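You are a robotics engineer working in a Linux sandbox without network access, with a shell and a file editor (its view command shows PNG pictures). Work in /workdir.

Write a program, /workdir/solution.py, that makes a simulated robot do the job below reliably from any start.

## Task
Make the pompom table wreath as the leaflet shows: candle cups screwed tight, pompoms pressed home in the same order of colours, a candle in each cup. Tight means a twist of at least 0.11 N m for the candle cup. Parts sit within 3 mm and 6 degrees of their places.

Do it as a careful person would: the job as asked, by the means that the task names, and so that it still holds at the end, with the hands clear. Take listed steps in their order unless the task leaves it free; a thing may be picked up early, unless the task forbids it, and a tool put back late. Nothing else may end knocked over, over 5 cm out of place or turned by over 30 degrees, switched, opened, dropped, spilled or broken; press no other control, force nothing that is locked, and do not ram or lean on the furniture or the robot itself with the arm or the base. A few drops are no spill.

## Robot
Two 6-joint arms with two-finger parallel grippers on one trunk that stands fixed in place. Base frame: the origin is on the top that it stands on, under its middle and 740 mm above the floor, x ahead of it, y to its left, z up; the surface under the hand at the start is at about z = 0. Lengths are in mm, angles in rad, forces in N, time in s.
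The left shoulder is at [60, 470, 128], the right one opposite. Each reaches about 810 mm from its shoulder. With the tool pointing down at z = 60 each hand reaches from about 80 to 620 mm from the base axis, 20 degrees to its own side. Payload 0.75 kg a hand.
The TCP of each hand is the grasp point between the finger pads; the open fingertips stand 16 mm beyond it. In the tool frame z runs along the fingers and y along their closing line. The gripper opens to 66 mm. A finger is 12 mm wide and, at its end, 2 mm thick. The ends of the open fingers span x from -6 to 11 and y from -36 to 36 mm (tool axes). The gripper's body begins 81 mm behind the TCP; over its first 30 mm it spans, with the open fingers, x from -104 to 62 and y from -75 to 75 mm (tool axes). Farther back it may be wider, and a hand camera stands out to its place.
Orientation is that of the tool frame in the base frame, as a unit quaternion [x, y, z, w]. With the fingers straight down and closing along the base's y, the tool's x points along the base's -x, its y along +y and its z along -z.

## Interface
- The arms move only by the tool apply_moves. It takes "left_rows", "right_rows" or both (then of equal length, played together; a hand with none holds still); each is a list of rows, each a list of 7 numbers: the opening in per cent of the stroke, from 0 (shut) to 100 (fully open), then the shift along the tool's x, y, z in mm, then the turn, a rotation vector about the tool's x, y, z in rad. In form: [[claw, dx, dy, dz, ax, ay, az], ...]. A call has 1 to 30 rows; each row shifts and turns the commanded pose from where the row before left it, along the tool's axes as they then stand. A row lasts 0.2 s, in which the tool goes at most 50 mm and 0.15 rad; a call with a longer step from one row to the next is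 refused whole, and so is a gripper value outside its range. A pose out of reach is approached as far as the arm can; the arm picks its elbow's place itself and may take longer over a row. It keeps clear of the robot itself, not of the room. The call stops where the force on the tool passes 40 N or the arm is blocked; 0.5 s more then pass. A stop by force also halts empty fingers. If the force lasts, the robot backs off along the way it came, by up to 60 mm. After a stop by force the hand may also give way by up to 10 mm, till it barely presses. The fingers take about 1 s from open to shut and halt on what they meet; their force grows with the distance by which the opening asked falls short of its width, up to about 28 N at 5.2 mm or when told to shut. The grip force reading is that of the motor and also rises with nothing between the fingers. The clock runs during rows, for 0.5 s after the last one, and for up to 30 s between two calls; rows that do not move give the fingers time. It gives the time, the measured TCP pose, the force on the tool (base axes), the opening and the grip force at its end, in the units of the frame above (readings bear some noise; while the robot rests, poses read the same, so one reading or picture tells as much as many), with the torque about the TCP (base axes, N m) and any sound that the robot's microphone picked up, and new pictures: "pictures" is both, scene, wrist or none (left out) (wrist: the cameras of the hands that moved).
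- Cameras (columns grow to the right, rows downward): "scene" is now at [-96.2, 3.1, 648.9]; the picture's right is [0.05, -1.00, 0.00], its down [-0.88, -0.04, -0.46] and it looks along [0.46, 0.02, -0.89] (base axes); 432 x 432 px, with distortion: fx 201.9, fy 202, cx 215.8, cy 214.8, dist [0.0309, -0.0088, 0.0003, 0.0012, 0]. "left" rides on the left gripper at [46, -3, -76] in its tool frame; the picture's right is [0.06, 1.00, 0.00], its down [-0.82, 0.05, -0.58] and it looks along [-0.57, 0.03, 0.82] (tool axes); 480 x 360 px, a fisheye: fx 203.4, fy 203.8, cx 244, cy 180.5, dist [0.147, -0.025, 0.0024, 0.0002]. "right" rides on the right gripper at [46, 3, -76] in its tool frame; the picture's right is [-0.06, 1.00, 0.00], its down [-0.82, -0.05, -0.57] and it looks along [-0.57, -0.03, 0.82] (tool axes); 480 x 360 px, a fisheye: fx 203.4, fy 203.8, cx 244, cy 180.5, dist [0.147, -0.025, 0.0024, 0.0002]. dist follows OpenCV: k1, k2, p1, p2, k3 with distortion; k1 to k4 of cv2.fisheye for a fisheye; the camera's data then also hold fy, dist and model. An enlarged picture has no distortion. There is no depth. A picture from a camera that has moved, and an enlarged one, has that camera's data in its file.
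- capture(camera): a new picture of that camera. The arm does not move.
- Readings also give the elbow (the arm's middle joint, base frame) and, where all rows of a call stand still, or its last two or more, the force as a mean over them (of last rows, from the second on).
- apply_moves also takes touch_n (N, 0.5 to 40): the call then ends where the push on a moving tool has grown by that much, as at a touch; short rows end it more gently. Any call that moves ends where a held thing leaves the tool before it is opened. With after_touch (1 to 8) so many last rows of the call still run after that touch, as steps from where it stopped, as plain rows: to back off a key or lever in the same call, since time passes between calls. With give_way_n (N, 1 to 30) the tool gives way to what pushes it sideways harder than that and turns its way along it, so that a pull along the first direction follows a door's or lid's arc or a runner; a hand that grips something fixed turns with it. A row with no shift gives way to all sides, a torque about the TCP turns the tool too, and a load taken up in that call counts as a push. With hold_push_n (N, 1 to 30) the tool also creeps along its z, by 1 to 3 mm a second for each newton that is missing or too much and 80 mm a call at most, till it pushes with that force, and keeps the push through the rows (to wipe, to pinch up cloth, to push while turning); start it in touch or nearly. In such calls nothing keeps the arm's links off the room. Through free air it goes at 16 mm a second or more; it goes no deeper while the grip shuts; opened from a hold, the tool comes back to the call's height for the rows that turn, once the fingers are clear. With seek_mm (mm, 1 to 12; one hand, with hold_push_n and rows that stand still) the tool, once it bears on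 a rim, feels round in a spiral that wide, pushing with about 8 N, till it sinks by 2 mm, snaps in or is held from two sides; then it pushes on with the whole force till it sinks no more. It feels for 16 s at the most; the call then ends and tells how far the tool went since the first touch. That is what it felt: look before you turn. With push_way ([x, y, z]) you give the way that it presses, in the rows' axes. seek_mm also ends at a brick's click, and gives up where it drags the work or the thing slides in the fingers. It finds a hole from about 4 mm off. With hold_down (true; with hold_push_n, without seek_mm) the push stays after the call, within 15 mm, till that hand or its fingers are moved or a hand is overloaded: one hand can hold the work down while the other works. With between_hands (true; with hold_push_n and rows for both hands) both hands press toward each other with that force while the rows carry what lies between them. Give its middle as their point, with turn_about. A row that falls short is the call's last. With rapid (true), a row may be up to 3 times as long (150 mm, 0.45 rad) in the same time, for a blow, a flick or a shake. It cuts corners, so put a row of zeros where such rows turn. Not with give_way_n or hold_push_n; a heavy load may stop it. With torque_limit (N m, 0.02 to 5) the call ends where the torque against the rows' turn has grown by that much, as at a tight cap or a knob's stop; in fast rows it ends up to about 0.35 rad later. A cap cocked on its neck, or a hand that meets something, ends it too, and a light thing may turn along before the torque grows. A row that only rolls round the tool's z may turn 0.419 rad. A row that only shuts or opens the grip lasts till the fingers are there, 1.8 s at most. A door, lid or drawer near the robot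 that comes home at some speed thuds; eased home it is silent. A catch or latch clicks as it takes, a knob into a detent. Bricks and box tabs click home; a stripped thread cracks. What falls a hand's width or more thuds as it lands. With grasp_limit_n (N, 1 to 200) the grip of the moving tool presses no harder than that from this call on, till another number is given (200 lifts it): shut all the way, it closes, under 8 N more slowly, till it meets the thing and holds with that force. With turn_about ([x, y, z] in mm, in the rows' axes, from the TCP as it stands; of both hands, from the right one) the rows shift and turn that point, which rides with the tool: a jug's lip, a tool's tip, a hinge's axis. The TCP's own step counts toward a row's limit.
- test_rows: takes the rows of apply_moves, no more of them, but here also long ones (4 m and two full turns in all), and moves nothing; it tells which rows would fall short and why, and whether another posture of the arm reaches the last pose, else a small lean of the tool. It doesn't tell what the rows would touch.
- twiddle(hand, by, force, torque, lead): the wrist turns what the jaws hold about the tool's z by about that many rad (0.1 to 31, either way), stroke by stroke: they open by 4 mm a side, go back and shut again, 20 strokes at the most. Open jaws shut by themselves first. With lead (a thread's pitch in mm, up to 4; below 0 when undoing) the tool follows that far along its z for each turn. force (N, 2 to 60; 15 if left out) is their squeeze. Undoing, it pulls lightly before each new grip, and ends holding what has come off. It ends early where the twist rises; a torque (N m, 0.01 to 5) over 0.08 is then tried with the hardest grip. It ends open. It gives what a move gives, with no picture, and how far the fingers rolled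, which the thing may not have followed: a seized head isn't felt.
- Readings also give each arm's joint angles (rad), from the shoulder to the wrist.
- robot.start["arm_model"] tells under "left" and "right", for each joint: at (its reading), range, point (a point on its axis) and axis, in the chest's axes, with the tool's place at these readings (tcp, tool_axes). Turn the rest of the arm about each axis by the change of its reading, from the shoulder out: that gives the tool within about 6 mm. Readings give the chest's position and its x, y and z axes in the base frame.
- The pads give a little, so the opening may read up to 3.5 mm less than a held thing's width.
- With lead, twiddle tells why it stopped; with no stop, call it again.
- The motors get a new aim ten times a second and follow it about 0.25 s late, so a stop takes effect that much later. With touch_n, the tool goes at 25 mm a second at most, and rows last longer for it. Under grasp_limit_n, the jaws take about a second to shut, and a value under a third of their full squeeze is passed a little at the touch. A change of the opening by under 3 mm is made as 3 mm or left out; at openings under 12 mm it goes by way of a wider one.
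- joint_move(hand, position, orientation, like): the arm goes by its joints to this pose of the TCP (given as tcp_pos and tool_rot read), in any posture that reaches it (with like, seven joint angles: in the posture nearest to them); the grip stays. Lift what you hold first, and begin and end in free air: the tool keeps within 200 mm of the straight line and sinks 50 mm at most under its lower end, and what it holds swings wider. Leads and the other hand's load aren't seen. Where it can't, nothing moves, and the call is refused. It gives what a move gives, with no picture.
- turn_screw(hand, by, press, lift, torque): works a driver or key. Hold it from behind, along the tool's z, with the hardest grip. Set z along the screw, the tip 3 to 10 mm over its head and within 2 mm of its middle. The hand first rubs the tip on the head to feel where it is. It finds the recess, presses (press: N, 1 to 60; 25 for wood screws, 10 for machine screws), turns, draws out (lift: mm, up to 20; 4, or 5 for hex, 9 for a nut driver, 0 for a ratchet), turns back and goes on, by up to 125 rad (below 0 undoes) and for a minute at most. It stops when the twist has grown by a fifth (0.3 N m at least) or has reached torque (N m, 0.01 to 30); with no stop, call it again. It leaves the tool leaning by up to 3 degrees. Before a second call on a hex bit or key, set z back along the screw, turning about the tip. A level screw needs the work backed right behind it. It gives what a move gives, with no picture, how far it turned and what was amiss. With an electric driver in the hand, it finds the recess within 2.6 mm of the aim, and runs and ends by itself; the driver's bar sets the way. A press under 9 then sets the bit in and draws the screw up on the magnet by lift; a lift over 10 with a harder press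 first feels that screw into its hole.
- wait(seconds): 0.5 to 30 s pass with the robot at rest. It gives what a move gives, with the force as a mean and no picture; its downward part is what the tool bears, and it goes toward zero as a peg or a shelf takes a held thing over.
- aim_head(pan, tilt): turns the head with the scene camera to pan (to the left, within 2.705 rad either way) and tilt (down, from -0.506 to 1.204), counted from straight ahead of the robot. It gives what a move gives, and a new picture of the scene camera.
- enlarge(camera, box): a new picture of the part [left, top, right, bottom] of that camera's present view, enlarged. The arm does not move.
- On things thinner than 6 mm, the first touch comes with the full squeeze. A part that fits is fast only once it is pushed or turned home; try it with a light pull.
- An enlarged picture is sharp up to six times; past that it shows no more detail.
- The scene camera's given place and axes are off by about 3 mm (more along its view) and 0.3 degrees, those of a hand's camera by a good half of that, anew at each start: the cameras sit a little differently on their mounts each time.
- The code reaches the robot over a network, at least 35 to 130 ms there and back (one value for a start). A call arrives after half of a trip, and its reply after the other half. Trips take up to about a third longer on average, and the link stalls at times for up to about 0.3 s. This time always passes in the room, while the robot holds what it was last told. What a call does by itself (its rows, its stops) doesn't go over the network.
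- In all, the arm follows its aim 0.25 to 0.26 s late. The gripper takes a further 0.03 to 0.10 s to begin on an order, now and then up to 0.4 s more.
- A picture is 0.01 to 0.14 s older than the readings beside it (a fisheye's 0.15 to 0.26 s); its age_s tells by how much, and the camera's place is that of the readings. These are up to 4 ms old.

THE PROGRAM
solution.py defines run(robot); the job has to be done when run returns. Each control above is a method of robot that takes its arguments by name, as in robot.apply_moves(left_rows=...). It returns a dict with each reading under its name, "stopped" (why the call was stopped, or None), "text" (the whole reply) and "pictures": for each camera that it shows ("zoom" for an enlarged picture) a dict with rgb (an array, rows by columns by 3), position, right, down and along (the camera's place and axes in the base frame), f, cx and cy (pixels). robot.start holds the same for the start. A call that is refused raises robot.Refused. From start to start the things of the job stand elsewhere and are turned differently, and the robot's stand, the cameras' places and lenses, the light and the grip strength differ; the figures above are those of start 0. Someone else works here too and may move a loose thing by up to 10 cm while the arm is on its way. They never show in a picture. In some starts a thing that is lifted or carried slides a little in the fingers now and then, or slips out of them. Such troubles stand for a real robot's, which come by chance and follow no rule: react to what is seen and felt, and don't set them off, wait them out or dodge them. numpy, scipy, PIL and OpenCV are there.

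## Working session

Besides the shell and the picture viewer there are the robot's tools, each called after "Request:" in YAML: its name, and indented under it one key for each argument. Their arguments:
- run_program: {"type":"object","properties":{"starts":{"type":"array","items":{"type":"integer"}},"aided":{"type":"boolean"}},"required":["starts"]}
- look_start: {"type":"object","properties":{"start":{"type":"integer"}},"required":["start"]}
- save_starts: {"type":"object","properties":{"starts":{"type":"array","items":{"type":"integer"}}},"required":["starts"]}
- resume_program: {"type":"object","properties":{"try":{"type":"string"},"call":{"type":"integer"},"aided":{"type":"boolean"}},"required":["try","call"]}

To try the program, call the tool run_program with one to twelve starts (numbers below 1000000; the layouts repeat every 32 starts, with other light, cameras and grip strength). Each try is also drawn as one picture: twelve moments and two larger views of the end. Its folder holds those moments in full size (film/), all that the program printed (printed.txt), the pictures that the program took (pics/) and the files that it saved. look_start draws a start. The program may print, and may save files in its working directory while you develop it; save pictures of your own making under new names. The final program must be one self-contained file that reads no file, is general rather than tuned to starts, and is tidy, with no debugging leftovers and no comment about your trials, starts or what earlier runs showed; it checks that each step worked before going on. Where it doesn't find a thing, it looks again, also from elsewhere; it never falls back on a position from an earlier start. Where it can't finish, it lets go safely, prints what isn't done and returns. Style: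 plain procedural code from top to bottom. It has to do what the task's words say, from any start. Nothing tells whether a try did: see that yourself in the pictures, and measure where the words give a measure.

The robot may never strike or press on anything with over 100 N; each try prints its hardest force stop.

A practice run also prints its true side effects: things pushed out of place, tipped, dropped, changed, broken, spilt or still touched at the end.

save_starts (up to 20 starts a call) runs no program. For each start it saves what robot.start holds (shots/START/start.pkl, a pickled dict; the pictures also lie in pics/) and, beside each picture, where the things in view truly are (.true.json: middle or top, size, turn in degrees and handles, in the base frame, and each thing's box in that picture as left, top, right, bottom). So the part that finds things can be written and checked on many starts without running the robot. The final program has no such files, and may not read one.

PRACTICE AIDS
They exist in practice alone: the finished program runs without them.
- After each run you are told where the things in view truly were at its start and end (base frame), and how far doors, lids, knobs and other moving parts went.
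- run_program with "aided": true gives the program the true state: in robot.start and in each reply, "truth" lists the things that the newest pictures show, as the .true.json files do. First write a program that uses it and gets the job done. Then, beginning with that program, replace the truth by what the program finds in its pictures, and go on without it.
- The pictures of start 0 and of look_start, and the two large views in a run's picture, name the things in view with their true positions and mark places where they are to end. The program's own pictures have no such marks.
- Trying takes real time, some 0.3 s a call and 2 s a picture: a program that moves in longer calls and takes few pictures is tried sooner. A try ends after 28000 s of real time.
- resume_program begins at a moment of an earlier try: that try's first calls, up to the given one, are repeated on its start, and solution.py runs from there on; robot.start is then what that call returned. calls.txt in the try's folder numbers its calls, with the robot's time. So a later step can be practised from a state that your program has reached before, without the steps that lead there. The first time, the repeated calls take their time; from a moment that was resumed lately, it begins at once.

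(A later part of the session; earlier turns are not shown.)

```bash
cd /workdir && cat src/f_find.py
```

```text
# ---------------------------------------------------------------------------------------------------------------------
# Keeping track of where everything is. world.things are the loose parts, world.placed those that are on the ring.

NEAR_PATCHES = [(x, y, 0) for x in (-95, 105) for y in range(-500, 501, 200)]
FAR_PATCHES = ([(-295, y, 0) for y in range(-400, 401, 200)]
               + [(300, -310, 0), (300, -510, 0), (-420, 200, 0), (-420, -200, 0)])
# The places on the board over which a hand looks for missing parts, mirrored for the right hand.
SWEEP_SPOTS = [(70, 400), (-90, 440), (-200, 280), (-40, 240), (120, 200), (-20, 40), (-290, 120), (40, 540),
               (280, 340), (280, 520)]
# Hand poses from which each arm learns its errors: x, y, z, heading, tilt and lean, mirrored for the right hand.
LEARNING_POSES = [(-30, 110, 210, -0.6, 0, 0), (0, 90, 160, -2.2, -0.1, 0), (-40, 90, 150, -1.0, 0.45, 0),
                  (-10, 110, 150, 0.7, 0.1, -0.3), (-20, 220, 200, 0, -0.15, 0)]


def calibrate(world, arm):
    side = SIDE[arm.hand]
    for x, y, z, heading, tilt, lean in LEARNING_POSES:
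        frame, tcp = tool_frame(side * heading, tilt, side * lean), on_board(world, [x, side * y, z])
        while not joints_for(arm, frame, tcp)[2] > STRAIGHT_ELBOW + 0.5:
            tcp = tcp + 5 * unit((shoulder_of(arm.hand) - tcp) * [1, 1, 0])
        travel(world, arm, frame, tcp)
        look(world, arm)
    dbg("calib", arm.hand, np.degrees(arm.error[:6]), arm.error[6:9], arm.error[12:15])
    park(world, arm)


def nearest(things, thing, within):
    """The nearest of the things that is of the same kind and within a distance, if any."""
    gaps = [norm(other.centre - thing.centre) if other.kind == thing.kind else np.inf for other in things]
    return things[int(np.argmin(gaps))] if min(gaps, default=np.inf) < within else None


def forget(world, thing):
    world.things = [other for other in world.things if other is not thing]


def note_thing(world, view, thing):
    """List a thing seen in a view as a loose part, unless it is a placed one or a clearer one lies there."""
    if all((thing.kind, place) in world.done for place in STEPS[thing.kind]):
        return
    seats = [seat_of(world, kind, place) for kind, place in world.placed]
    rivals = [other for other in world.things if norm(other.centre - thing.centre) < 25]
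    if (any(thing_gap(seat, thing.centre) < 6 for seat in seats)
            or any(other.clarity > thing.clarity for other in rivals)):
        return
    vote_on_axis(world, view, thing)
    for other in rivals:
        forget(world, other)
    world.things.append(thing)


def missing(world, kind):
    return len(STEPS[kind]) - sum(thing.kind == kind for thing in all_things(world))


def zoom_patch(world, patch):
    corners = [[x, y, z] for x in (-120, 120) for y in (-120, 120) for z in (10, 50)]
    return on_board(world, patch), zoom_scene(world, on_board(world, np.add(patch, corners)))


def gather(world, patches):
    """List the loose parts anew from scene views; gives the kinds and places of all that may show the ring."""
    world.things, marks = [], []
    for hole in STAND_HOLES:
        candle = make_thing("candle", on_board(world, hole * [1, 1, 0] + (BOARD_TOP + 50) * UP))
        wood = on_board(world, [-40, hole[1], STAND_TOP])
        view = min(patches, key=lambda patch: norm(patch[0] - wood))[1]
        if shows_candle(view, candle, wood):
            candle.clarity = 3.0
            world.things.append(candle)
    for middle, view in patches:
        for thing in find_things(world, view, middle, (108, 108)):
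            marks.append((thing.kind, thing.centre))
            note_thing(world, view, thing)
        marks += [("hole", hole) for hole in at_height(view, find_holes(view, middle, (110, 110)), RING_TOP)]
    return marks


def follow_ring(world, marks):
    """Match the ring's holes and parts with the marks seen; tells whether it has been moved."""
    filled = {place: kind for kind, place in world.placed if kind != "candle"}
    kinds = [filled.get(place, "hole" if place in HOLES else "stud") for place in range(16)]
    marks = [(kind, complex(*place[:2])) for kind, place in marks if norm(place[:2] - world.ring[:2]) < 270]
    seen, model = np.array([place for _, place in marks], complex), PLACES[:, 0] + 1j * PLACES[:, 1]
    alike = np.reshape([[kind == other for other in kinds] for kind, _ in marks], (-1, 16))
    i, j = np.nonzero(alike)
    spans, lengths = seen[i] - seen[i][:, None], model[j] - model[j][:, None]
    a, b = np.nonzero(np.triu((np.abs(lengths) > 120) & (np.abs(np.abs(spans) - np.abs(lengths)) < 5)))
    turns = np.angle(spans[a, b] / lengths[a, b] / np.exp(1j * world.ring[2]))
    best = (3.5, None)
    for first, second, change in zip(a, b, turns):
        rotor = np.exp(1j * (world.ring[2] + change))
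        middle = (seen[i[first]] + seen[i[second]] - rotor * (model[j[first]] + model[j[second]])) / 2
        fits = alike * np.clip(1 - (np.abs(seen[:, None] - middle - rotor * model) / 8) ** 2, 0, 1)
        score = fits.max(0).sum() - 1.5 * abs(change)
        if score > best[0]:
            best = (score, np.array([middle.real, middle.imag, world.ring[2] + change]))
    ring_touched(world)
    dbg("ring match", best[0], best[1], world.ring)
    if best[1] is None or norm(on_ring(best[1], PLACES) - on_ring(world.ring, PLACES)).max() < 7:
        return False
    world.ring, world.ring_spread = best[1], np.diag([4.0, 4.0, 0.03]) ** 2
    return True


def survey(world):
    """With both arms out of the way, find the ring and all loose parts anew."""
    for arm in world.arms.values():
        park(world, arm)
    patches = [zoom_patch(world, patch) for patch in NEAR_PATCHES]
    if follow_ring(world, gather(world, patches)):
        follow_ring(world, gather(world, patches))
    for patch in FAR_PATCHES:
        if any(missing(world, kind) > 0 for kind in ("cup",) + COLOURS):
            patches.append(zoom_patch(world, patch))
            for thing in find_things(world, patches[-1][1], patches[-1][0], (108, 108)):
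                note_thing(world, patches[-1][1], thing)
    for middle, view in patches:
        if missing(world, "candle") > 0:
            for thing in find_things(world, view, middle, (108, 108), ["candle"]):
                note_thing(world, view, thing)
    dbg("survey", [missing(world, kind) for kind in STEPS], *[describe(world, thing) for thing in world.things])
    keep("things", world)


def take_turn(world, hand):
    """The arm that is to work, with the other one out of its way."""
    for arm in world.arms.values():
        if arm.hand != hand:
            park(world, arm)
    return world.arms[hand]


def look_from_above(world, arm, point):
    """A view of a point from about a hand's length above it, or None where the arm can't get there."""
    frames = tool_frame(np.arange(0, 6.2, 0.39)[:, None], [-0.2, 0.1, 0.4, 0.7]).reshape(-1, 3, 3)
    tcps = point - 165 * frames[:, :, 2]
    costs = pose_costs(world, arm, frames, tcps, 4 + 4 * frames[:, 2, 2], STROKE + 30, 0, all_things(world))
    if not np.isfinite(costs.min()):
        return None
    arm.claw = 100.0
    travel(world, arm, frames[costs.argmin()], tcps[costs.argmin()])
    return look(world, arm)


def sweep(world, kind):
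    """Search with the hand cameras for parts that the scene camera doesn't show."""
    known = [thing.centre[1] for thing in all_things(world) if thing.kind == kind]
    for hand in sorted(SIDE, key=lambda hand: sum(y * SIDE[hand] > 0 for y in known)):
        for x, y in SWEEP_SPOTS:
            point = on_board(world, [x, y * SIDE[hand], 30])
            if missing(world, kind) > 0 and on_table(world, point):
                view = look_from_above(world, take_turn(world, hand), point)
                for thing in find_things(world, view, point, (140, 140), [kind]) if view else []:
                    note_thing(world, view, thing)


def look_again(world, arm, thing):
    """From just above a thing, find it and its neighbours anew; gives the thing as it lies now."""
    view = look(world, arm)
    stand = min(on_board(world, STAND_HOLES), key=lambda hole: norm(hole - thing.centre))
    in_stand = thing.kind == "candle" and norm((stand - thing.centre)[:2]) < 5
    kinds = ("cup",) + COLOURS
    if thing.kind == "candle" and not in_stand:
        forget(world, thing)
        kinds = ("candle",) + kinds
    seen = find_things(world, view, thing.centre, (130, 130), kinds)
    for other in seen:
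        known = nearest(world.things, other, 25)
        if known is not None and other.kind in COLOURS:
            known.centre = other.centre
        elif known is None or known is thing:
            if known is thing and abs(other.axis @ thing.axis) > 0.8:
                other.axis, other.votes = other.axis * np.sign(other.axis @ thing.axis), thing.votes
            forget(world, known)
            note_thing(world, view, other)
    if in_stand:
        fitted, share = fit_thing(world, view, thing)
        dbg("stand", share, fitted.centre - thing.centre)
        if share > 0.35 and norm(fitted.centre - thing.centre) < 8:
            return thing
    elif thing.kind in COLOURS and nearest(seen, thing, 1e-6):
        return refine(world, arm, thing)
    forget(world, thing)
    others = [other for other in seen if any(other is listed for listed in world.things)
              and not any(norm(upper.centre - other.centre - 31 * UP) < 14 for upper in seen)]
    found = nearest(others, thing, 140)
    if found is None:
        raise Trouble(f"the {thing.kind} part isn't where it was seen")
    return refine(world, arm, found)


def refine(world, arm, thing):
    """Settle a resting thing's place and direction on an enlarged hand picture. A lying cup looks nearly square."""
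    if thing.kind == "candle":
        return thing
    view = cover_up(world, zoom_hand(arm, thing.centre + 45 * DIRECTIONS[::100]))
    turns = about_z(np.arange(4 if thing.kind == "cup" and abs(thing.axis[2]) < 0.5 else 1) * np.pi / 2)
    fits = [fit_thing(world, view, make_thing(thing.kind, thing.centre, axis)) for axis in turns @ thing.axis]
    scores = [share + (len(fits) > 1 and 0.15 * band_sign(view, fit.centre, fit.axis)) for fit, share in fits]
    fitted, share = fits[int(np.argmax(scores))]
    if share > 0.35:
        thing.votes = thing.votes * (fitted.axis @ thing.axis > 0.8)
        thing.centre, thing.axis = fitted.centre, fitted.axis
    vote_on_axis(world, view, thing)
    dbg("refine", share, describe(world, thing), true_near(world, thing.centre))
    return thing


def load_in_room(arm):
    frame, tcp = tool_pose(arm)
    return make_thing(arm.load.kind, tcp + frame @ arm.load.centre, frame @ arm.load.axis)


def end_of(thing):
    return thing.centre + {"cup": 15.5, "candle": 50.0}.get(thing.kind, PEG_END) * thing.axis


def show_load(world, arm, plan):
    """Carry the load to a pose near the planned one in which the hand's camera sees it against the bare mat."""
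    load, end = arm.load, end_of(arm.load)
    probes = np.r_[[end] * 8, circle_points(load.centre, unit(load.centre - arm.mount), 25, 8)]
    spots = plan_grid(on_board(world, [7.5, 0, 0]), (180, 420), 20, 105).reshape(-1, 3)
    backs = np.repeat([0, 0.3, 0.6, 0.9], len(spots))
    frames = plan.frame @ about_y(backs)
    tcps = np.tile(spots, (4, 1)) - frames @ end
    eyes, sights = tcps + frames @ arm.mount, unit(probes - arm.mount) @ np.swapaxes(frames, 1, 2)
    costs = backs + norm(tcps - plan.tcp) / 120
    for height in (30, 55):
        behind = eyes[:, None] + sights * ((height - eyes[:, 2:]) / np.minimum(sights[..., 2], -0.05))[..., None]
        local = to_board(world, behind)[..., :2]
        on_mat = (np.abs(local - BLOCKS[0][0]) < np.array(BLOCKS[0][1]) - 25).all(-1)
        costs = costs + 0.3 * (1 - on_mat * ramp(room_gap(world, behind, all_things(world)), 5, 20)).sum(-1)
        costs = costs + 1.5 * (load.kind == "silver") * (local[..., 0] > LEAFLET[0, 0]).any(-1)
    costs = costs + posture_cost(joints_for(arm, frames, tcps))
    best = np.argsort(costs)[:150]
    gaps = hand_gap(world, frames[best], tcps[best], hand_balls(arm.width, load), all_things(world))
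    best = best[np.argmin(costs[best] + 20 * ramp(gaps, 15, 0))]
    travel(world, arm, frames[best], tcps[best])


def show_place(world, arm, plan, place):
    """Carry the load to a pose over the planned one in which the hand's camera sees its place."""
    load, end = arm.load, end_of(arm.load)
    mouth, radius = mouth_of(world, load.kind, place), 15 if load.kind == "candle" else 9
    moves = np.array([[x, y, z, back] for x in range(-40, 41, 20) for y in range(-40, 41, 20) for z in (0, 20, 45)
                      for back in (0, 0.17, 0.35, 0.55)])
    frames = plan.frame @ about_y(moves[:, 3])
    tcps = plan.tcp + plan.frame @ end + DESCENT[load.kind] * UP + moves[:, :3] - frames @ end
    probes, eyes = circle_points(mouth, UP, radius, 8), (tcps + frames @ arm.mount)[:, None]
    local = (probes - tcps[:, None]) @ frames
    view = dict(arm.lens, eye=arm.mount, frame=arm.mount_frame, tool=(np.eye(3), np.zeros(3), arm.width))
    seen = in_sight(view, local)
    neighbours = [thing for thing in all_things(world) if 20 < norm((thing.centre - mouth)[:2]) < 130]
    for part in np.linspace(0.05, 0.8, 16):
        sight = local + part * (arm.mount - local)
        seen &= (thing_gap(load, sight) > 1.5) & (norm(sight - end) > 6)
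        for thing in neighbours:
            seen &= thing_gap(thing, probes + part * (eyes - probes)) > 2
    seen = (seen & (unit(eyes - probes)[..., 2] > 0.45)) | (load.kind == "cup")
    costs = norm(moves * [1, 1, 0.7, 80]) / 40 + posture_cost(joints_for(arm, frames, tcps)) + 20 * (1 - seen.mean(1))
    gaps = hand_gap(world, frames, tcps, hand_balls(arm.width, load), all_things(world))
    costs = costs + 20 * ramp(gaps, 8, 0) * moves.any(1)
    best = costs.argmin()
    dbg("sight", moves[best], seen[best].mean(), costs[best])
    travel(world, arm, frames[best], tcps[best])


def measure_load(arm):
    """See how the load sits in the fingers; tells whether that was seen well."""
    frame, tcp = tool_pose(arm)
    thing = load_in_room(arm)
    ends = [thing.centre, end_of(thing)]
    view = zoom_hand(arm, np.concatenate([end + reach * DIRECTIONS[::100] for end, reach in zip(ends, (29, 18))]))
    layers = edge_layers(view, thing.kind, thing.centre, thing.axis)
    swing = {"cup": 0.15 * frame[:, 1], "candle": [[0.04], [0.15]] * frame.T[:2]}.get(thing.kind, [])
    centre, axis, share = fit_outline(view, layers, thing.centre, thing.axis, np.diag([5, 1, 5]) @ frame.T, swing,
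                                      reaches=(9, 6, 4, 2.5, 1.5, 1.5))
    dbg("load", thing.kind, share, arm.load.centre, frame.T @ (centre - tcp))
    if thing.kind in COLOURS:
        axis = DIRECTIONS[(peg_votes(view, centre, DIRECTIONS) + 2 * DIRECTIONS @ axis).argmax()]
        _, axis, peg_share = fit_outline(view, edge_layers(view, "peg", centre, axis), centre, axis, [],
                                         0.1 * np.eye(3), reaches=(3, 2, 1.2, 1.2))
        share = min(share, peg_share)
        if peg_share < 0.15:
            axis = unit(axis + unit(centre - view["eye"]))
    dbg("  axis", share, slant_of(arm.load.axis), arm.load.axis[1], slant_of(frame.T @ axis), (frame.T @ axis)[1])
    keep("load", make_thing(thing.kind, centre, axis), thing)
    arm.load.centre, arm.load.axis = frame.T @ (centre - tcp), frame.T @ axis
    return share > 0.3
```

```bash
cd /workdir && cat src/g_act.py
```

```text
# ---------------------------------------------------------------------------------------------------------------------
# The work itself.

THREAD = 6 * np.pi
TIGHT = 0.26
LAST_ROLL = 2.9
PATIENCE = 24
# How far a part's end goes into its place by hand: all the way, far enough to stop, and at the least.
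DEPTHS = {"cup": (7, 5.5, 5.5), "candle": (26, 30, 16.5), "ball": (11, 9, 6.5)}
# Where a peg is tried round a hole, and how it is rocked there: along the camera's line of sight and across it.
PECKS = 1.8 * np.array([[0, 0], [1, 0], [-1, 0], [0, 1], [0, -1], [2, 0], [-2, 0], [1, 1], [-1, -1], [1, -1], [-1, 1]])
ROCKS = np.array([[0, 0], [0, 0.11], [0, -0.11], [0.08, 0], [-0.08, 0]])


def choose_pick(world, things, place, arms):
    """The best plan to pick up one of these things, with less and less room to spare; None if there is none."""
    for world.least_gap in (0.0, -2.5, -5.0):
        plans = []
        for thing in things:
            for arm in arms:
                if thing.centre[1] * SIDE[arm.hand] > -110:
                    plan = plan_pick(world, arm, thing, place)
                    plan.cost += 12 * (arm.hand != hand_for(place, arm.hand)) + 3 * (thing.clarity < 1.0)
                    plans.append(plan)
        best = min(plans, key=lambda plan: plan.cost, default=None)
        if best is not None and np.isfinite(best.cost):
            return best
    return None


def hover_over(world, arm, plan, place):
    """Look at a thing from above till the plan suits what is seen; gives the plan as it is then."""
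    for _ in range(4):
        thing = plan.thing
        dbg("PICK", arm.hand, describe(world, thing), plan.cost, slant_of(plan.load.axis), plan.load.axis[1], world.least_gap)
        arm.claw = claw_for(OPENING[thing.kind] + world.least_gap)
        travel(world, arm, plan.frame, plan.tcp + HOVER[thing.kind] * UP)
        plan = choose_pick(world, [look_again(world, arm, thing)], place, [arm])
        if plan is None:
            raise Trouble(f"the {thing.kind} part can't be gripped where it lies")
        hover = joints_for(arm, plan.frame, plan.tcp + HOVER[thing.kind] * UP)
        if np.abs(hover - arm.q).max() < 0.45 and norm((plan.tcp - tool_pose(arm)[1])[:2]) < 25:
            break
    arm.claw = claw_for(OPENING[thing.kind] + world.least_gap)
    if np.abs(hover - arm.q).max() > 0.02:
        travel(world, arm, plan.frame, plan.tcp + HOVER[thing.kind] * UP)
    return plan


def grip_and_lift(world, arm, plan):
    thing = plan.thing
    go_straight(arm, plan.frame, plan.tcp + 4 * UP, 0.4)
    close_in(arm, plan.frame, plan.tcp, plan.load.centre, 1.2)
    frame, tcp = tool_pose(arm)
    set_claw(arm, 0)
    dbg("grip", arm.width, slant_of(plan.load.axis), tcp - plan.tcp)
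    if abs(arm.width - WIDTH[thing.kind]) > 4.5:
        raise Trouble(f"the grip missed the {thing.kind} part")
    rise(arm, 27, 0.25)
    dbg("lifted", tool_pose(arm)[1] - tcp)
    if tool_pose(arm)[1][2] < tcp[2] + 15:
        go_straight(arm, frame, tcp, 0.15)
        raise Trouble(f"the {thing.kind} part is stuck")
    forget(world, thing)
    arm.load = make_thing(thing.kind, frame.T @ (thing.centre - tcp) * [1, 0, 1], plan.load.axis)
    arm.misses = arm.blind = 0


def pick_up(world, plan, place):
    """Take a thing as planned. A grip that fails is noted, so that the next one is another."""
    arm = take_turn(world, plan.arm.hand)
    try:
        plan = hover_over(world, arm, plan, place)
        grip_and_lift(world, arm, plan)
    except Trouble:
        world.failures.append((plan.thing.centre.copy(), plan.frame))
        raise
    rise(arm, 35)


def in_the_way(world, kind, place):
    """The loose things that lie at a place on the ring."""
    seat = seat_of(world, kind, place)
    return [thing for thing in world.things
            if thing_gap(thing, seat.centre) < 33 and len(failures_at(world, thing)) < 3]


def on_the_brink(world, thing):
    """Whether a pompom lies so near the mat's edge that it may roll off the table. It rolls across its peg."""
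    middle, half, top = BLOCKS[0]
    gaps = half - np.abs(to_board(world, thing.centre)[:2] - middle)
    rolls = np.abs(thing.axis @ about_z(np.array(world.yaw)))[1::-1] > 0.85
    return thing.kind in COLOURS and thing.centre[2] > top + BALL - 3 and (gaps < 3.5 + 8 * rolls).any()


def headroom(world, spots, things):
    """The free room at a finger's height over these spots."""
    return room_gap(world, spots * [1, 1, 0] + 70 * UP, things)


def cornered(world, thing):
    return thing.kind in COLOURS and headroom(world, thing.centre, []) < BALL + 12


def draw_out(world, thing):
    """Nip a pompom above its peg, wherever that points, and draw it into the open; tells whether a hand gets there."""
    arm = take_turn(world, "left" if thing.centre[1] > 0 else "right")
    others = [other for other in all_things(world) if other is not thing]
    goals = circle_points(thing.centre, UP, 40.0, 24)
    goal = goals[np.argmax(headroom(world, goals, others) + 3 * np.minimum(room_gap(world, goals, others), BALL))]
    frames = tool_frame(np.arange(0, 6.2, 0.13)[:, None], [-0.6, -0.3, 0.0, 0.3, 0.6]).reshape(-1, 3, 3)
    nip, opening, planned = np.array([2.5, 0.0, 12.0]), OPENING[thing.kind], thing.centre
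    costs, world.least_gap = 1 + frames[:, 2, 2], -2.5
    for spot in (planned, goal):
        costs = pose_costs(world, arm, frames, spot - frames @ nip, costs, opening, 65, others, len(frames))
    if not np.isfinite(costs.min()):
        return False
    frame = frames[costs.argmin()]
    dbg("DRAW", describe(world, thing), goal - planned, costs.min(), frame[:, 2], frame[:, 1])
    arm.claw, world.draws = claw_for(opening), world.draws + 1
    travel(world, arm, frame, planned - frame @ nip + 65 * UP)
    centre = look_again(world, arm, thing).centre
    if norm(centre - planned) < 12:
        go_straight(arm, frame, centre - frame @ nip + 4 * UP, 0.2)
        close_in(arm, frame, centre - frame @ nip, nip, 1.5)
        set_claw(arm, 0)
        dbg("nipped", arm.width, place_of(arm, nip) - centre)
        go_straight(arm, frame, goal - frame @ nip + 2 * UP, 0.15)
        dbg("drawn", arm.width, place_of(arm, nip) - goal)
        let_go(arm, 60)
        world.upset = True
    return True


def fetch(world, kind, place):
    """Pick up a part of this kind, or first a thing that is on the brink or in the way; a cornered one is freed."""
    if missing(world, kind) > 0 and world.sweeps < 6:
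        world.sweeps += 1
        sweep(world, kind)
    wanted = in_the_way(world, kind, place) or [thing for thing in world.things if thing.kind == kind]
    neighbours = [thing for thing in world.things if any(0 < thing_gap(thing, other.centre) < 65 for other in wanted)]
    unsafe = [thing for thing in world.things if on_the_brink(world, thing) and not failures_at(world, thing)]
    for things in (unsafe, wanted, [thing for thing in neighbours if thing.kind != "candle"], neighbours):
        goal = place if all(thing.kind == kind for thing in things) else 0
        plan = choose_pick(world, things, goal, world.arms.values())
        hard = plan is None or world.least_gap < 0 or failures_at(world, plan.thing)
        if hard and world.draws < 6 and any(draw_out(world, thing) for thing in things if cornered(world, thing)):
            return
        if plan is not None:
            return pick_up(world, plan, goal)
    raise Trouble(f"no {kind} part is in reach")


def let_go(arm, height):
    set_claw(arm, arm.width + 14)
    arm.load = None
    rise(arm, height)


def put_down(world, arm, place):
    world.least_gap = -2.5
    plan = plan_rest(world, arm, arm.load, place)
    if not np.isfinite(plan.cost):
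        raise Trouble("no place to put the part down")
    dbg("REST", plan.cost, describe(world, plan.goal))
    travel(world, arm, plan.frame, plan.tcp + 60 * UP)
    go_straight(arm, plan.frame, plan.tcp + 8 * UP, 0.5)
    push_along(arm, plan.frame, np.zeros(3), [plan.tcp + z * UP for z in (5, 2, 0, -1, -1)], [0, 0, 0, 1, 1.5])
    plan.goal.clarity = 1.0
    world.things.append(plan.goal)
    let_go(arm, 60)


def find_mouth(world, view, kind, place):
    """Where the hole, stud or cup for this part is, as a hand's view shows it; None if it doesn't."""
    if kind in COLOURS and HOLES.index(place) in view["holes"]:
        return at_height(view, view["holes"][HOLES.index(place)], RING_TOP - CHAMFER) + CHAMFER * UP
    if kind == "cup" and sum(hole < len(HOLES) for hole in view["holes"]) >= 2:
        return mouth_of(world, kind, place)
    if kind == "candle":
        cup = seat_of(world, "cup", place)
        layers = [("rim", colour_map(view, "rim", cup.centre))]
        centre, _, share = fit_outline(view, layers, cup.centre, cup.axis, np.diag([8, 8, 0.1]), [])
        dbg("rim", share, centre - cup.centre)
        if share > 0.45:
            world.ring = world.ring + np.r_[(centre - cup.centre)[:2], 0]
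            return mouth_of(world, kind, place)
    return None


def depth_in(arm, mouth):
    return mouth[2] - place_of(arm, end_of(arm.load))[2]


def set_on(arm, frame, spot, force):
    """Lower the load's end onto a spot till it presses with this force or sinks in."""
    end = end_of(arm.load)
    close_in(arm, frame, spot - frame @ end + 4 * UP, end)
    push_along(arm, frame, end, [spot + z * UP for z in (2, 0.5, -1, -1, -1, -1)],
               force * np.array([0, 0, 0.15, 0.45, 0.75, 1]))
    dbg("feel", place_of(arm, end) - spot, arm.reply[arm.hand + "_force"])


def ease_in(arm, frame, mouth, swings):
    """Push the load's end on into a mouth, rocked by these swings while it sticks; tells whether it is in."""
    end, (full, enough, least) = end_of(arm.load), DEPTHS.get(arm.load.kind, DEPTHS["ball"])
    spot = np.r_[place_of(arm, end)[:2], mouth[2]]
    for swing in swings:
        before = -np.inf
        while before + 2 < depth_in(arm, mouth) < enough:
            before = depth_in(arm, mouth)
            depths = np.linspace(before, full if before > 4.5 else before + 4, 4)[[0, 1, 2, 3, 3, 3]]
            push_along(arm, turn(swing) @ frame, end, spot - np.outer(depths, UP), [2, 2, 3, 3, 4, 4])
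            dbg("in", place_of(arm, end) - mouth, swing)
    return depth_in(arm, mouth) > least


def sticks_in(arm, frame, mouth):
    """Draw the load's end off a mouth. Where the ring comes along, set it down again and tell so."""
    end = end_of(arm.load)
    low = place_of(arm, end)
    push_along(arm, frame, end, np.linspace(low, np.r_[low[:2], mouth[2] + 11], 5), np.zeros(5))
    dbg("out", place_of(arm, end) - mouth)
    if depth_in(arm, mouth) < -6:
        return False
    push_along(arm, frame, end, np.linspace(place_of(arm, end), low - 3 * UP, 5), [0, 0, 2, 4, 4])
    return True


def circle_in(arm, frame, mouth):
    """Set a cup on its stud and feel round in growing circles till it yields to a push; tells whether it went in."""
    set_on(arm, frame, mouth, 7)
    for radius in (0, 2.3, 3.4, 4.5):
        if radius:
            circle = [[radius * np.cos(a), radius * np.sin(a), -1] for a in np.linspace(0, 2 * np.pi, 10)]
            push_along(arm, frame, end_of(arm.load), mouth + np.array(circle + [[0, 0, -1]] * 3), [3.5] * 11 + [6, 7])
            dbg("feel", place_of(arm, end_of(arm.load)) - mouth)
        if ease_in(arm, frame, mouth, np.zeros((1, 3))):
            return True
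    return False


def wobble_in(arm, frame, mouth):
    """Set a candle on its cup, swing it round its foot while it sticks and push it down; tells whether it is home."""
    angles = np.linspace(0, 4 * np.pi, 17)
    swings = ramp(np.minimum(angles, angles[::-1]), 0, 1.5)[:, None] * np.c_[np.cos(angles), np.sin(angles), 0 * angles]
    set_on(arm, frame, mouth, 7)
    for again in range(3):
        depth = max(depth_in(arm, mouth), 1)
        if again or depth < 7:
            spots = mouth - np.outer(np.linspace(depth, depth + 2, len(angles)), UP)
            frames = turn((0.08 if depth < 7 else 0.025) * swings) @ frame
            push_along(arm, frames, end_of(arm.load), spots, np.full(len(angles), 5))
            dbg("feel", place_of(arm, end_of(arm.load)) - mouth)
        if depth_in(arm, mouth) > 2.5 and ease_in(arm, frame, mouth, np.zeros((1, 3))):
            return True
    return False


def peck_in(arm, frame, mouth):
    """Try a pompom's peg on and round its hole, never dragging it over the wood; tells whether it went in."""
    ahead = unit(frame @ (end_of(arm.load) - arm.mount) * [1, 1, 0])
    ways, level, jams = np.array([ahead, np.cross(UP, ahead)]), 0.0, 0
    for peck in PECKS @ ways:
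        set_on(arm, frame, mouth + peck, 5)
        if depth_in(arm, mouth) > level + 0.7:
            level, jams = min(depth_in(arm, mouth), 2.5), jams + 1
            if ease_in(arm, frame, mouth, ROCKS @ ways) or sticks_in(arm, frame, mouth):
                return True
            if jams == 2:
                break
        else:
            push_along(arm, frame, end_of(arm.load), [mouth + peck + z * UP for z in (1, 5)], [0, 0])
    return False


def deliver(world, arm, place):
    """Bring the load to its place and let it in; a load that is badly held is put down instead."""
    kind, world.least_gap = arm.load.kind, -2.5
    plan, tries = plan_delivery(world, arm, arm.load, place), 3 if kind == "candle" else 2
    if np.isfinite(plan.cost) and arm.misses < tries:
        show_load(world, arm, plan)
        arm.misses += 0 if measure_load(arm) else tries
        if kind == "cup" and np.isfinite(grip_cost(kind, arm.load.axis)):
            arm.load.axis = UP.copy()
        plan = plan_delivery(world, arm, arm.load, place)
    if not np.isfinite(plan.cost) or arm.misses >= tries or in_the_way(world, kind, place):
        return put_down(world, arm, place)
    dbg("DELIVER", arm.hand, kind, place, plan.cost)
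    show_place(world, arm, plan, place)
    mouth = find_mouth(world, look(world, arm), kind, place)
    if mouth is None:
        arm.blind += 1
        if arm.blind == 1:
            raise Trouble(f"the place for the {kind} part isn't where it was")
        mouth = mouth_of(world, kind, place)
    dbg("mouth", mouth - on_ring(world.ring, PLACES[place]), describe(world, load_in_room(arm)), true_near(world, load_in_room(arm).centre), plan.frame[:2, 0])
    tcp = mouth - plan.frame @ end_of(arm.load)
    if norm((tcp - tool_pose(arm)[1])[:2]) > 7 or norm(turn_between(tool_pose(arm)[0], plan.frame)) > 0.1:
        travel(world, arm, plan.frame, tcp + 24 * UP)
    go_straight(arm, plan.frame, tcp + 7 * UP, 0.15)
    arm.snapped, arm.misses = False, arm.misses + 1
    ring_touched(world)
    if {"cup": circle_in, "candle": wobble_in}.get(kind, peck_in)(arm, plan.frame, mouth):
        world.placed[kind, place], arm.load = arm, None
        return fasten(world, kind, place, True)
    rise(arm, 28, 0.15)
    rise(arm, 25)


def screw_tight(arm):
    """Screw the gripped cup down in strokes of the wrist, the last part in small steps, till its twist is high."""
    side, cup = SIDE[arm.hand], tool_pose(arm)[1] * [1, 1, 0] + (RING_TOP + 23) * UP
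    turned, twist, snug, wary = 0.0, 0.0, 0.0, 0.0
    while turned < THREAD + 9:
        room = LAST_ROLL + side * arm.q[5]
        if room < 0.25:
            set_claw(arm, 46)
            roll(arm, room - 2 * LAST_ROLL)
            frame = tool_pose(arm)[0]
            close_in(arm, turn(np.cross(frame[:, 2], -UP)) @ frame, cup, within=1.0)
            set_claw(arm, 0)
            if abs(arm.width - WIDTH["cup"]) > 4.5:
                raise Trouble("the grip missed the cup")
            continue
        before = arm.q[5]
        if twist < 0.11 and wary <= turned < THREAD - 1.3:
            roll(arm, min(room, THREAD - 1 - turned), 1.0, torque_limit=0.12)
        else:
            roll(arm, 0.22 if twist < 0.11 else 0.1 if twist < 0.17 else 0.06, 1.0)
        turned += side * (before - arm.q[5])
        twist = arm.reply[arm.hand + "_ft_torque"][2]
        wary = turned + 1.2 if arm.reply["stopped"] else wary
        snug += side * (before - arm.q[5]) * (twist > 0.17)
        dbg("screw", turned, twist, arm.reply["stopped"] and "stop", place_of(arm, np.zeros(3)) - cup)
        if twist > TIGHT or snug > 0.6:
            return True
    return False


def press_home(world, arm, kind, place):
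    """Press a pompom that stands in its hole down with the fingertips till it snaps in."""
    view, seat = look(world, arm), seat_of(world, kind, place)
    layers = edge_layers(view, kind, seat.centre, seat.axis)
    centre, _, share = fit_outline(view, layers, seat.centre, seat.axis, np.diag([8, 8, 3]), [])
    dbg("stands", share, centre - seat.centre, arm.snapped, true_near(world, centre))
    if share < 0.3 or norm((centre - seat.centre)[:2]) > 6.5:
        return False
    frames = tool_frame(np.arange(0, 6.2, 0.26)[:, None], [0.2, 0.45, 0.7]).reshape(-1, 3, 3)
    tip, top = np.array([7.0, 0.0, 16.0]), seat.centre + BALL * UP
    others = [thing for thing in all_things(world) if norm(thing.centre - seat.centre) > 1]
    costs = pose_costs(world, arm, frames, top - frames @ tip, 1 + frames[:, 2, 2], 13, 18, others)
    frame = frames[costs.argmin()]
    arm.claw = claw_for(13)
    lean = (centre - seat.centre) * [1, 1, 0] * ramp(norm((centre - seat.centre)[:2]), 2, 5)
    travel(world, arm, frame, top + lean - frame @ tip + 18 * UP)
    close_in(arm, frame, top + lean - frame @ tip + 10 * UP, tip, 1.5)
    spots = top + np.outer([7, 4, 2, 0, 0, 0, 0, 0], UP) + np.outer([1, 1, 1, 0.6, 0.2, 0, 0, 0], lean)
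    push_along(arm, frame, tip, spots, [0, 0, 1, 4, 9, 14, 17, 17])
    for force in (24, 30):
        dbg("press", place_of(arm, tip) - top, arm.reply[arm.hand + "_force"], arm.snapped)
        if not arm.snapped:
            push_along(arm, frame, tip, [top] * 3, [force - 3, force, force])
    push_along(arm, frame, tip, [top + z * UP for z in (0, 0, 3, 10, 22)], [10, 3, 0, 0, 0])
    return arm.snapped


def fasten(world, kind, place, in_hand):
    """Finish a part that is at its place, still in the hand or left there before."""
    arm = take_turn(world, world.placed[kind, place].hand)
    seat = seat_of(world, kind, place)
    if kind == "cup":
        if not in_hand:
            plan = plan_put(world, arm, make_thing(kind, 6.5 * UP, UP), seat, 28)
            arm.claw = claw_for(48)
            travel(world, arm, plan.frame, plan.tcp + 45 * UP)
            look(world, arm)
            go_straight(arm, plan.frame, seat_of(world, kind, place).centre + 8 * UP, 0.3)
            set_claw(arm, 0)
        worked = abs(arm.width - WIDTH[kind]) < 4.5 and screw_tight(arm)
        let_go(arm, 55)
        ring_touched(world)
        look(world, arm)
    elif kind == "candle":
        worked = True
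        let_go(arm, 100)
    else:
        if in_hand:
            let_go(arm, 50)
        else:
            look_from_above(world, arm, seat.centre)
        worked = press_home(world, arm, kind, place)
    dbg("FASTENED", kind, place, worked, arm.reply["clock"])
    if not worked:
        del world.placed[kind, place]
        raise Trouble(f"the {kind} part didn't go home")
    world.done.add((kind, place))


def ring_in_reach(world, kind, place):
    """Slide the ring by its band if it has strayed, or a little if a hand can't stand upright over this stud."""
    arm, home = world.arms[hand_for(place, "left")], np.r_[world.origin[:2], world.yaw]
    upright = joints_for(arm, tool_frame(0), on_ring(world.ring, PLACES[place]) + 22 * UP)[2] > STRAIGHT_ELBOW + 0.41
    if norm((world.ring - home) * [1, 1, 120]) < 48 and (upright or kind != "cup"):
        return
    shifts = [np.array([x, y, a]) for x in range(-24, 1, 4) for y in range(-24, 25, 4)
              for a in np.arange(-0.2, 0.21, 0.05)]
    shoulders = np.array([shoulder_of(hand_for(stud, None)) for stud in STUDS])

    def strain(shift):
        spans = norm((on_ring(home + shift, PLACES[STUDS]) - shoulders)[:, :2])
        return 6 * max(spans.max() - 562, 0) ** 2 + norm(shift * [1, 1, 120]) ** 2

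    goal = home + min(shifts, key=strain)
    angles = np.repeat(np.arange(0, 6.2, 0.196), 2)
    grips = np.c_[RING_RADIUS * np.cos(angles), RING_RADIUS * np.sin(angles), np.full(len(angles), RING_TOP + 2)]
    headings = angles + np.resize([np.pi / 2, -np.pi / 2], len(angles))
    take_turn(world, arm.hand)
    world.least_gap = 0.0
    strokes = norm(on_ring(goal, grips) - on_ring(world.ring, grips))
    costs = posture_cost(joints_for(arm, tool_frame(headings + goal[2]), on_ring(goal, grips)))
    costs = pose_costs(world, arm, tool_frame(headings + world.ring[2]), on_ring(world.ring, grips),
                       costs + 6 * (1 - strokes / (strokes.max() + 1)), STROKE, 60, all_things(world))
    if not np.isfinite(costs.min()):
        return
    grip, heading = grips[costs.argmin()], headings[costs.argmin()]
    dbg("DRAG", world.ring - home, goal - home, grip)
    arm.claw = 100.0
    travel(world, arm, tool_frame(heading + world.ring[2]), on_ring(world.ring, grip) + 60 * UP)
    look(world, arm)
    go_straight(arm, tool_frame(heading + world.ring[2]), on_ring(world.ring, grip), 0.3)
    set_claw(arm, 0)
    rings = np.linspace(world.ring, goal, 12)
    tcps = np.array([on_ring(ring, grip) for ring in rings])
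    follow(arm, joints_for(arm, tool_frame(heading + rings[:, 2]), tcps), 0.12)
    world.ring, world.ring_spread = goal, np.diag([4.0, 4.0, 0.04]) ** 2
    let_go(arm, 70)
    look(world, arm)
    dbg("dragged", world.ring - home)


def work_on(world, kind, place):
    """Do the next thing toward having a part at this place."""
    holder = next((arm for arm in world.arms.values() if arm.load is not None), None)
    if (kind, place) in world.placed:
        fasten(world, kind, place, False)
    elif holder is None:
        ring_in_reach(world, kind, place)
        fetch(world, kind, place)
    elif holder.load.kind == kind:
        deliver(world, holder, place)
    else:
        put_down(world, holder, 0)


def back_off(world):
    """After trouble, free the hands and lift them; one that still holds its part keeps it."""
    for arm in world.arms.values():
        if arm.load is not None:
            set_claw(arm, 0)
            if abs(arm.width - WIDTH[arm.load.kind]) > 6:
                arm.load = None
        if arm.load is None and arm.claw == 0:
            set_claw(arm, max(arm.width + 14, 30))
        if not arm.parked and tool_pose(arm)[1][2] < 170:
            rise(arm, min(180 - tool_pose(arm)[1][2], 90), 0.3)


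def check_candles(world):
    """Strike out the candles that the scene camera doesn't show standing in their cups."""
    for arm in world.arms.values():
        park(world, arm)
    for place in [place for kind, place in world.placed if kind == "candle"]:
        candle = seat_of(world, "candle", place)
        wood = on_board(world, [-2, np.sign(PLACES[place, 1]) * 205, RACK_TOP])
        view = zoom_scene(world, np.concatenate([point + 30 * DIRECTIONS[::100] for point in (candle.centre, wood)]))
        if not shows_candle(view, candle, wood):
            dbg("STRUCK", place)
            world.done.discard(("candle", place))
            del world.placed["candle", place]
            world.upset = True


def clear_view(world):
    for arm in world.arms.values():
        sync_aim(arm)
        follow(arm, np.linspace(arm.q, joints_for(arm, *park_pose(arm)), 20))
        arm.parked = True


def get_ready(world):
    """Find the board and the parts, and let both arms learn their errors."""
    clear_view(world)
    for tilt in (None, 1.0, 1.15, 0.85):
        if tilt is not None:
            world.robot.aim_head(pan=0.0, tilt=tilt)
        if find_board(world):
            break
    else:
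        raise Trouble("the ring was not found")
    survey(world)
    for arm in world.arms.values():
        calibrate(world, arm)
    world.ready = True


def attempt(world, action, *arguments):
    """Try an action, taking stock anew if the one before ran into trouble; tells whether it went through."""
    try:
        if world.upset:
            back_off(world)
            if world.ready:
                survey(world)
            world.upset = False
        action(world, *arguments)
        return True
    except (Trouble, world.robot.Refused, ValueError) as trouble:
        dbg("TROUBLE", trouble)
        print("Taking stock again:", trouble)
        world.upset = True
        return False


def parts_left(world):
    return [(kind, place) for kind, places in STEPS.items() for place in places if (kind, place) not in world.done]


def make_wreath(world):
    """Work through the leaflet's steps in their order, till all are done or one part has had too many tries."""
    effort = {}
    while parts_left(world):
        part = parts_left(world)[0]
        effort[part] = effort.get(part, 0) + (1 if attempt(world, work_on, *part) else 2)
        if not parts_left(world):
            attempt(world, check_candles)
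        elif effort[part] > PATIENCE and part not in world.done:
            if dev_give_up(world, part): continue
            return


def clear_hands(world):
    for arm in world.arms.values():
        if arm.load is not None:
            put_down(world, arm, 0)
        park(world, arm)


def run(robot):
    world = SimpleNamespace(robot=robot, arms={hand: make_arm(robot, hand) for hand in ("right", "left")}, things=[],
                            placed={}, done=set(), failures=[], sweeps=0, draws=0, least_gap=0.0, ready=False,
                            upset=False)
    dbg(dev_steps(world))
    if any(attempt(world, get_ready) for _ in range(3)):
        make_wreath(world)
        any(attempt(world, clear_hands) for _ in range(3))
    if parts_left(world):
        print("Not done:", ", ".join(f"{kind} at place {place}" for kind, place in parts_left(world)))
    else:
        print("The wreath is done.")
```

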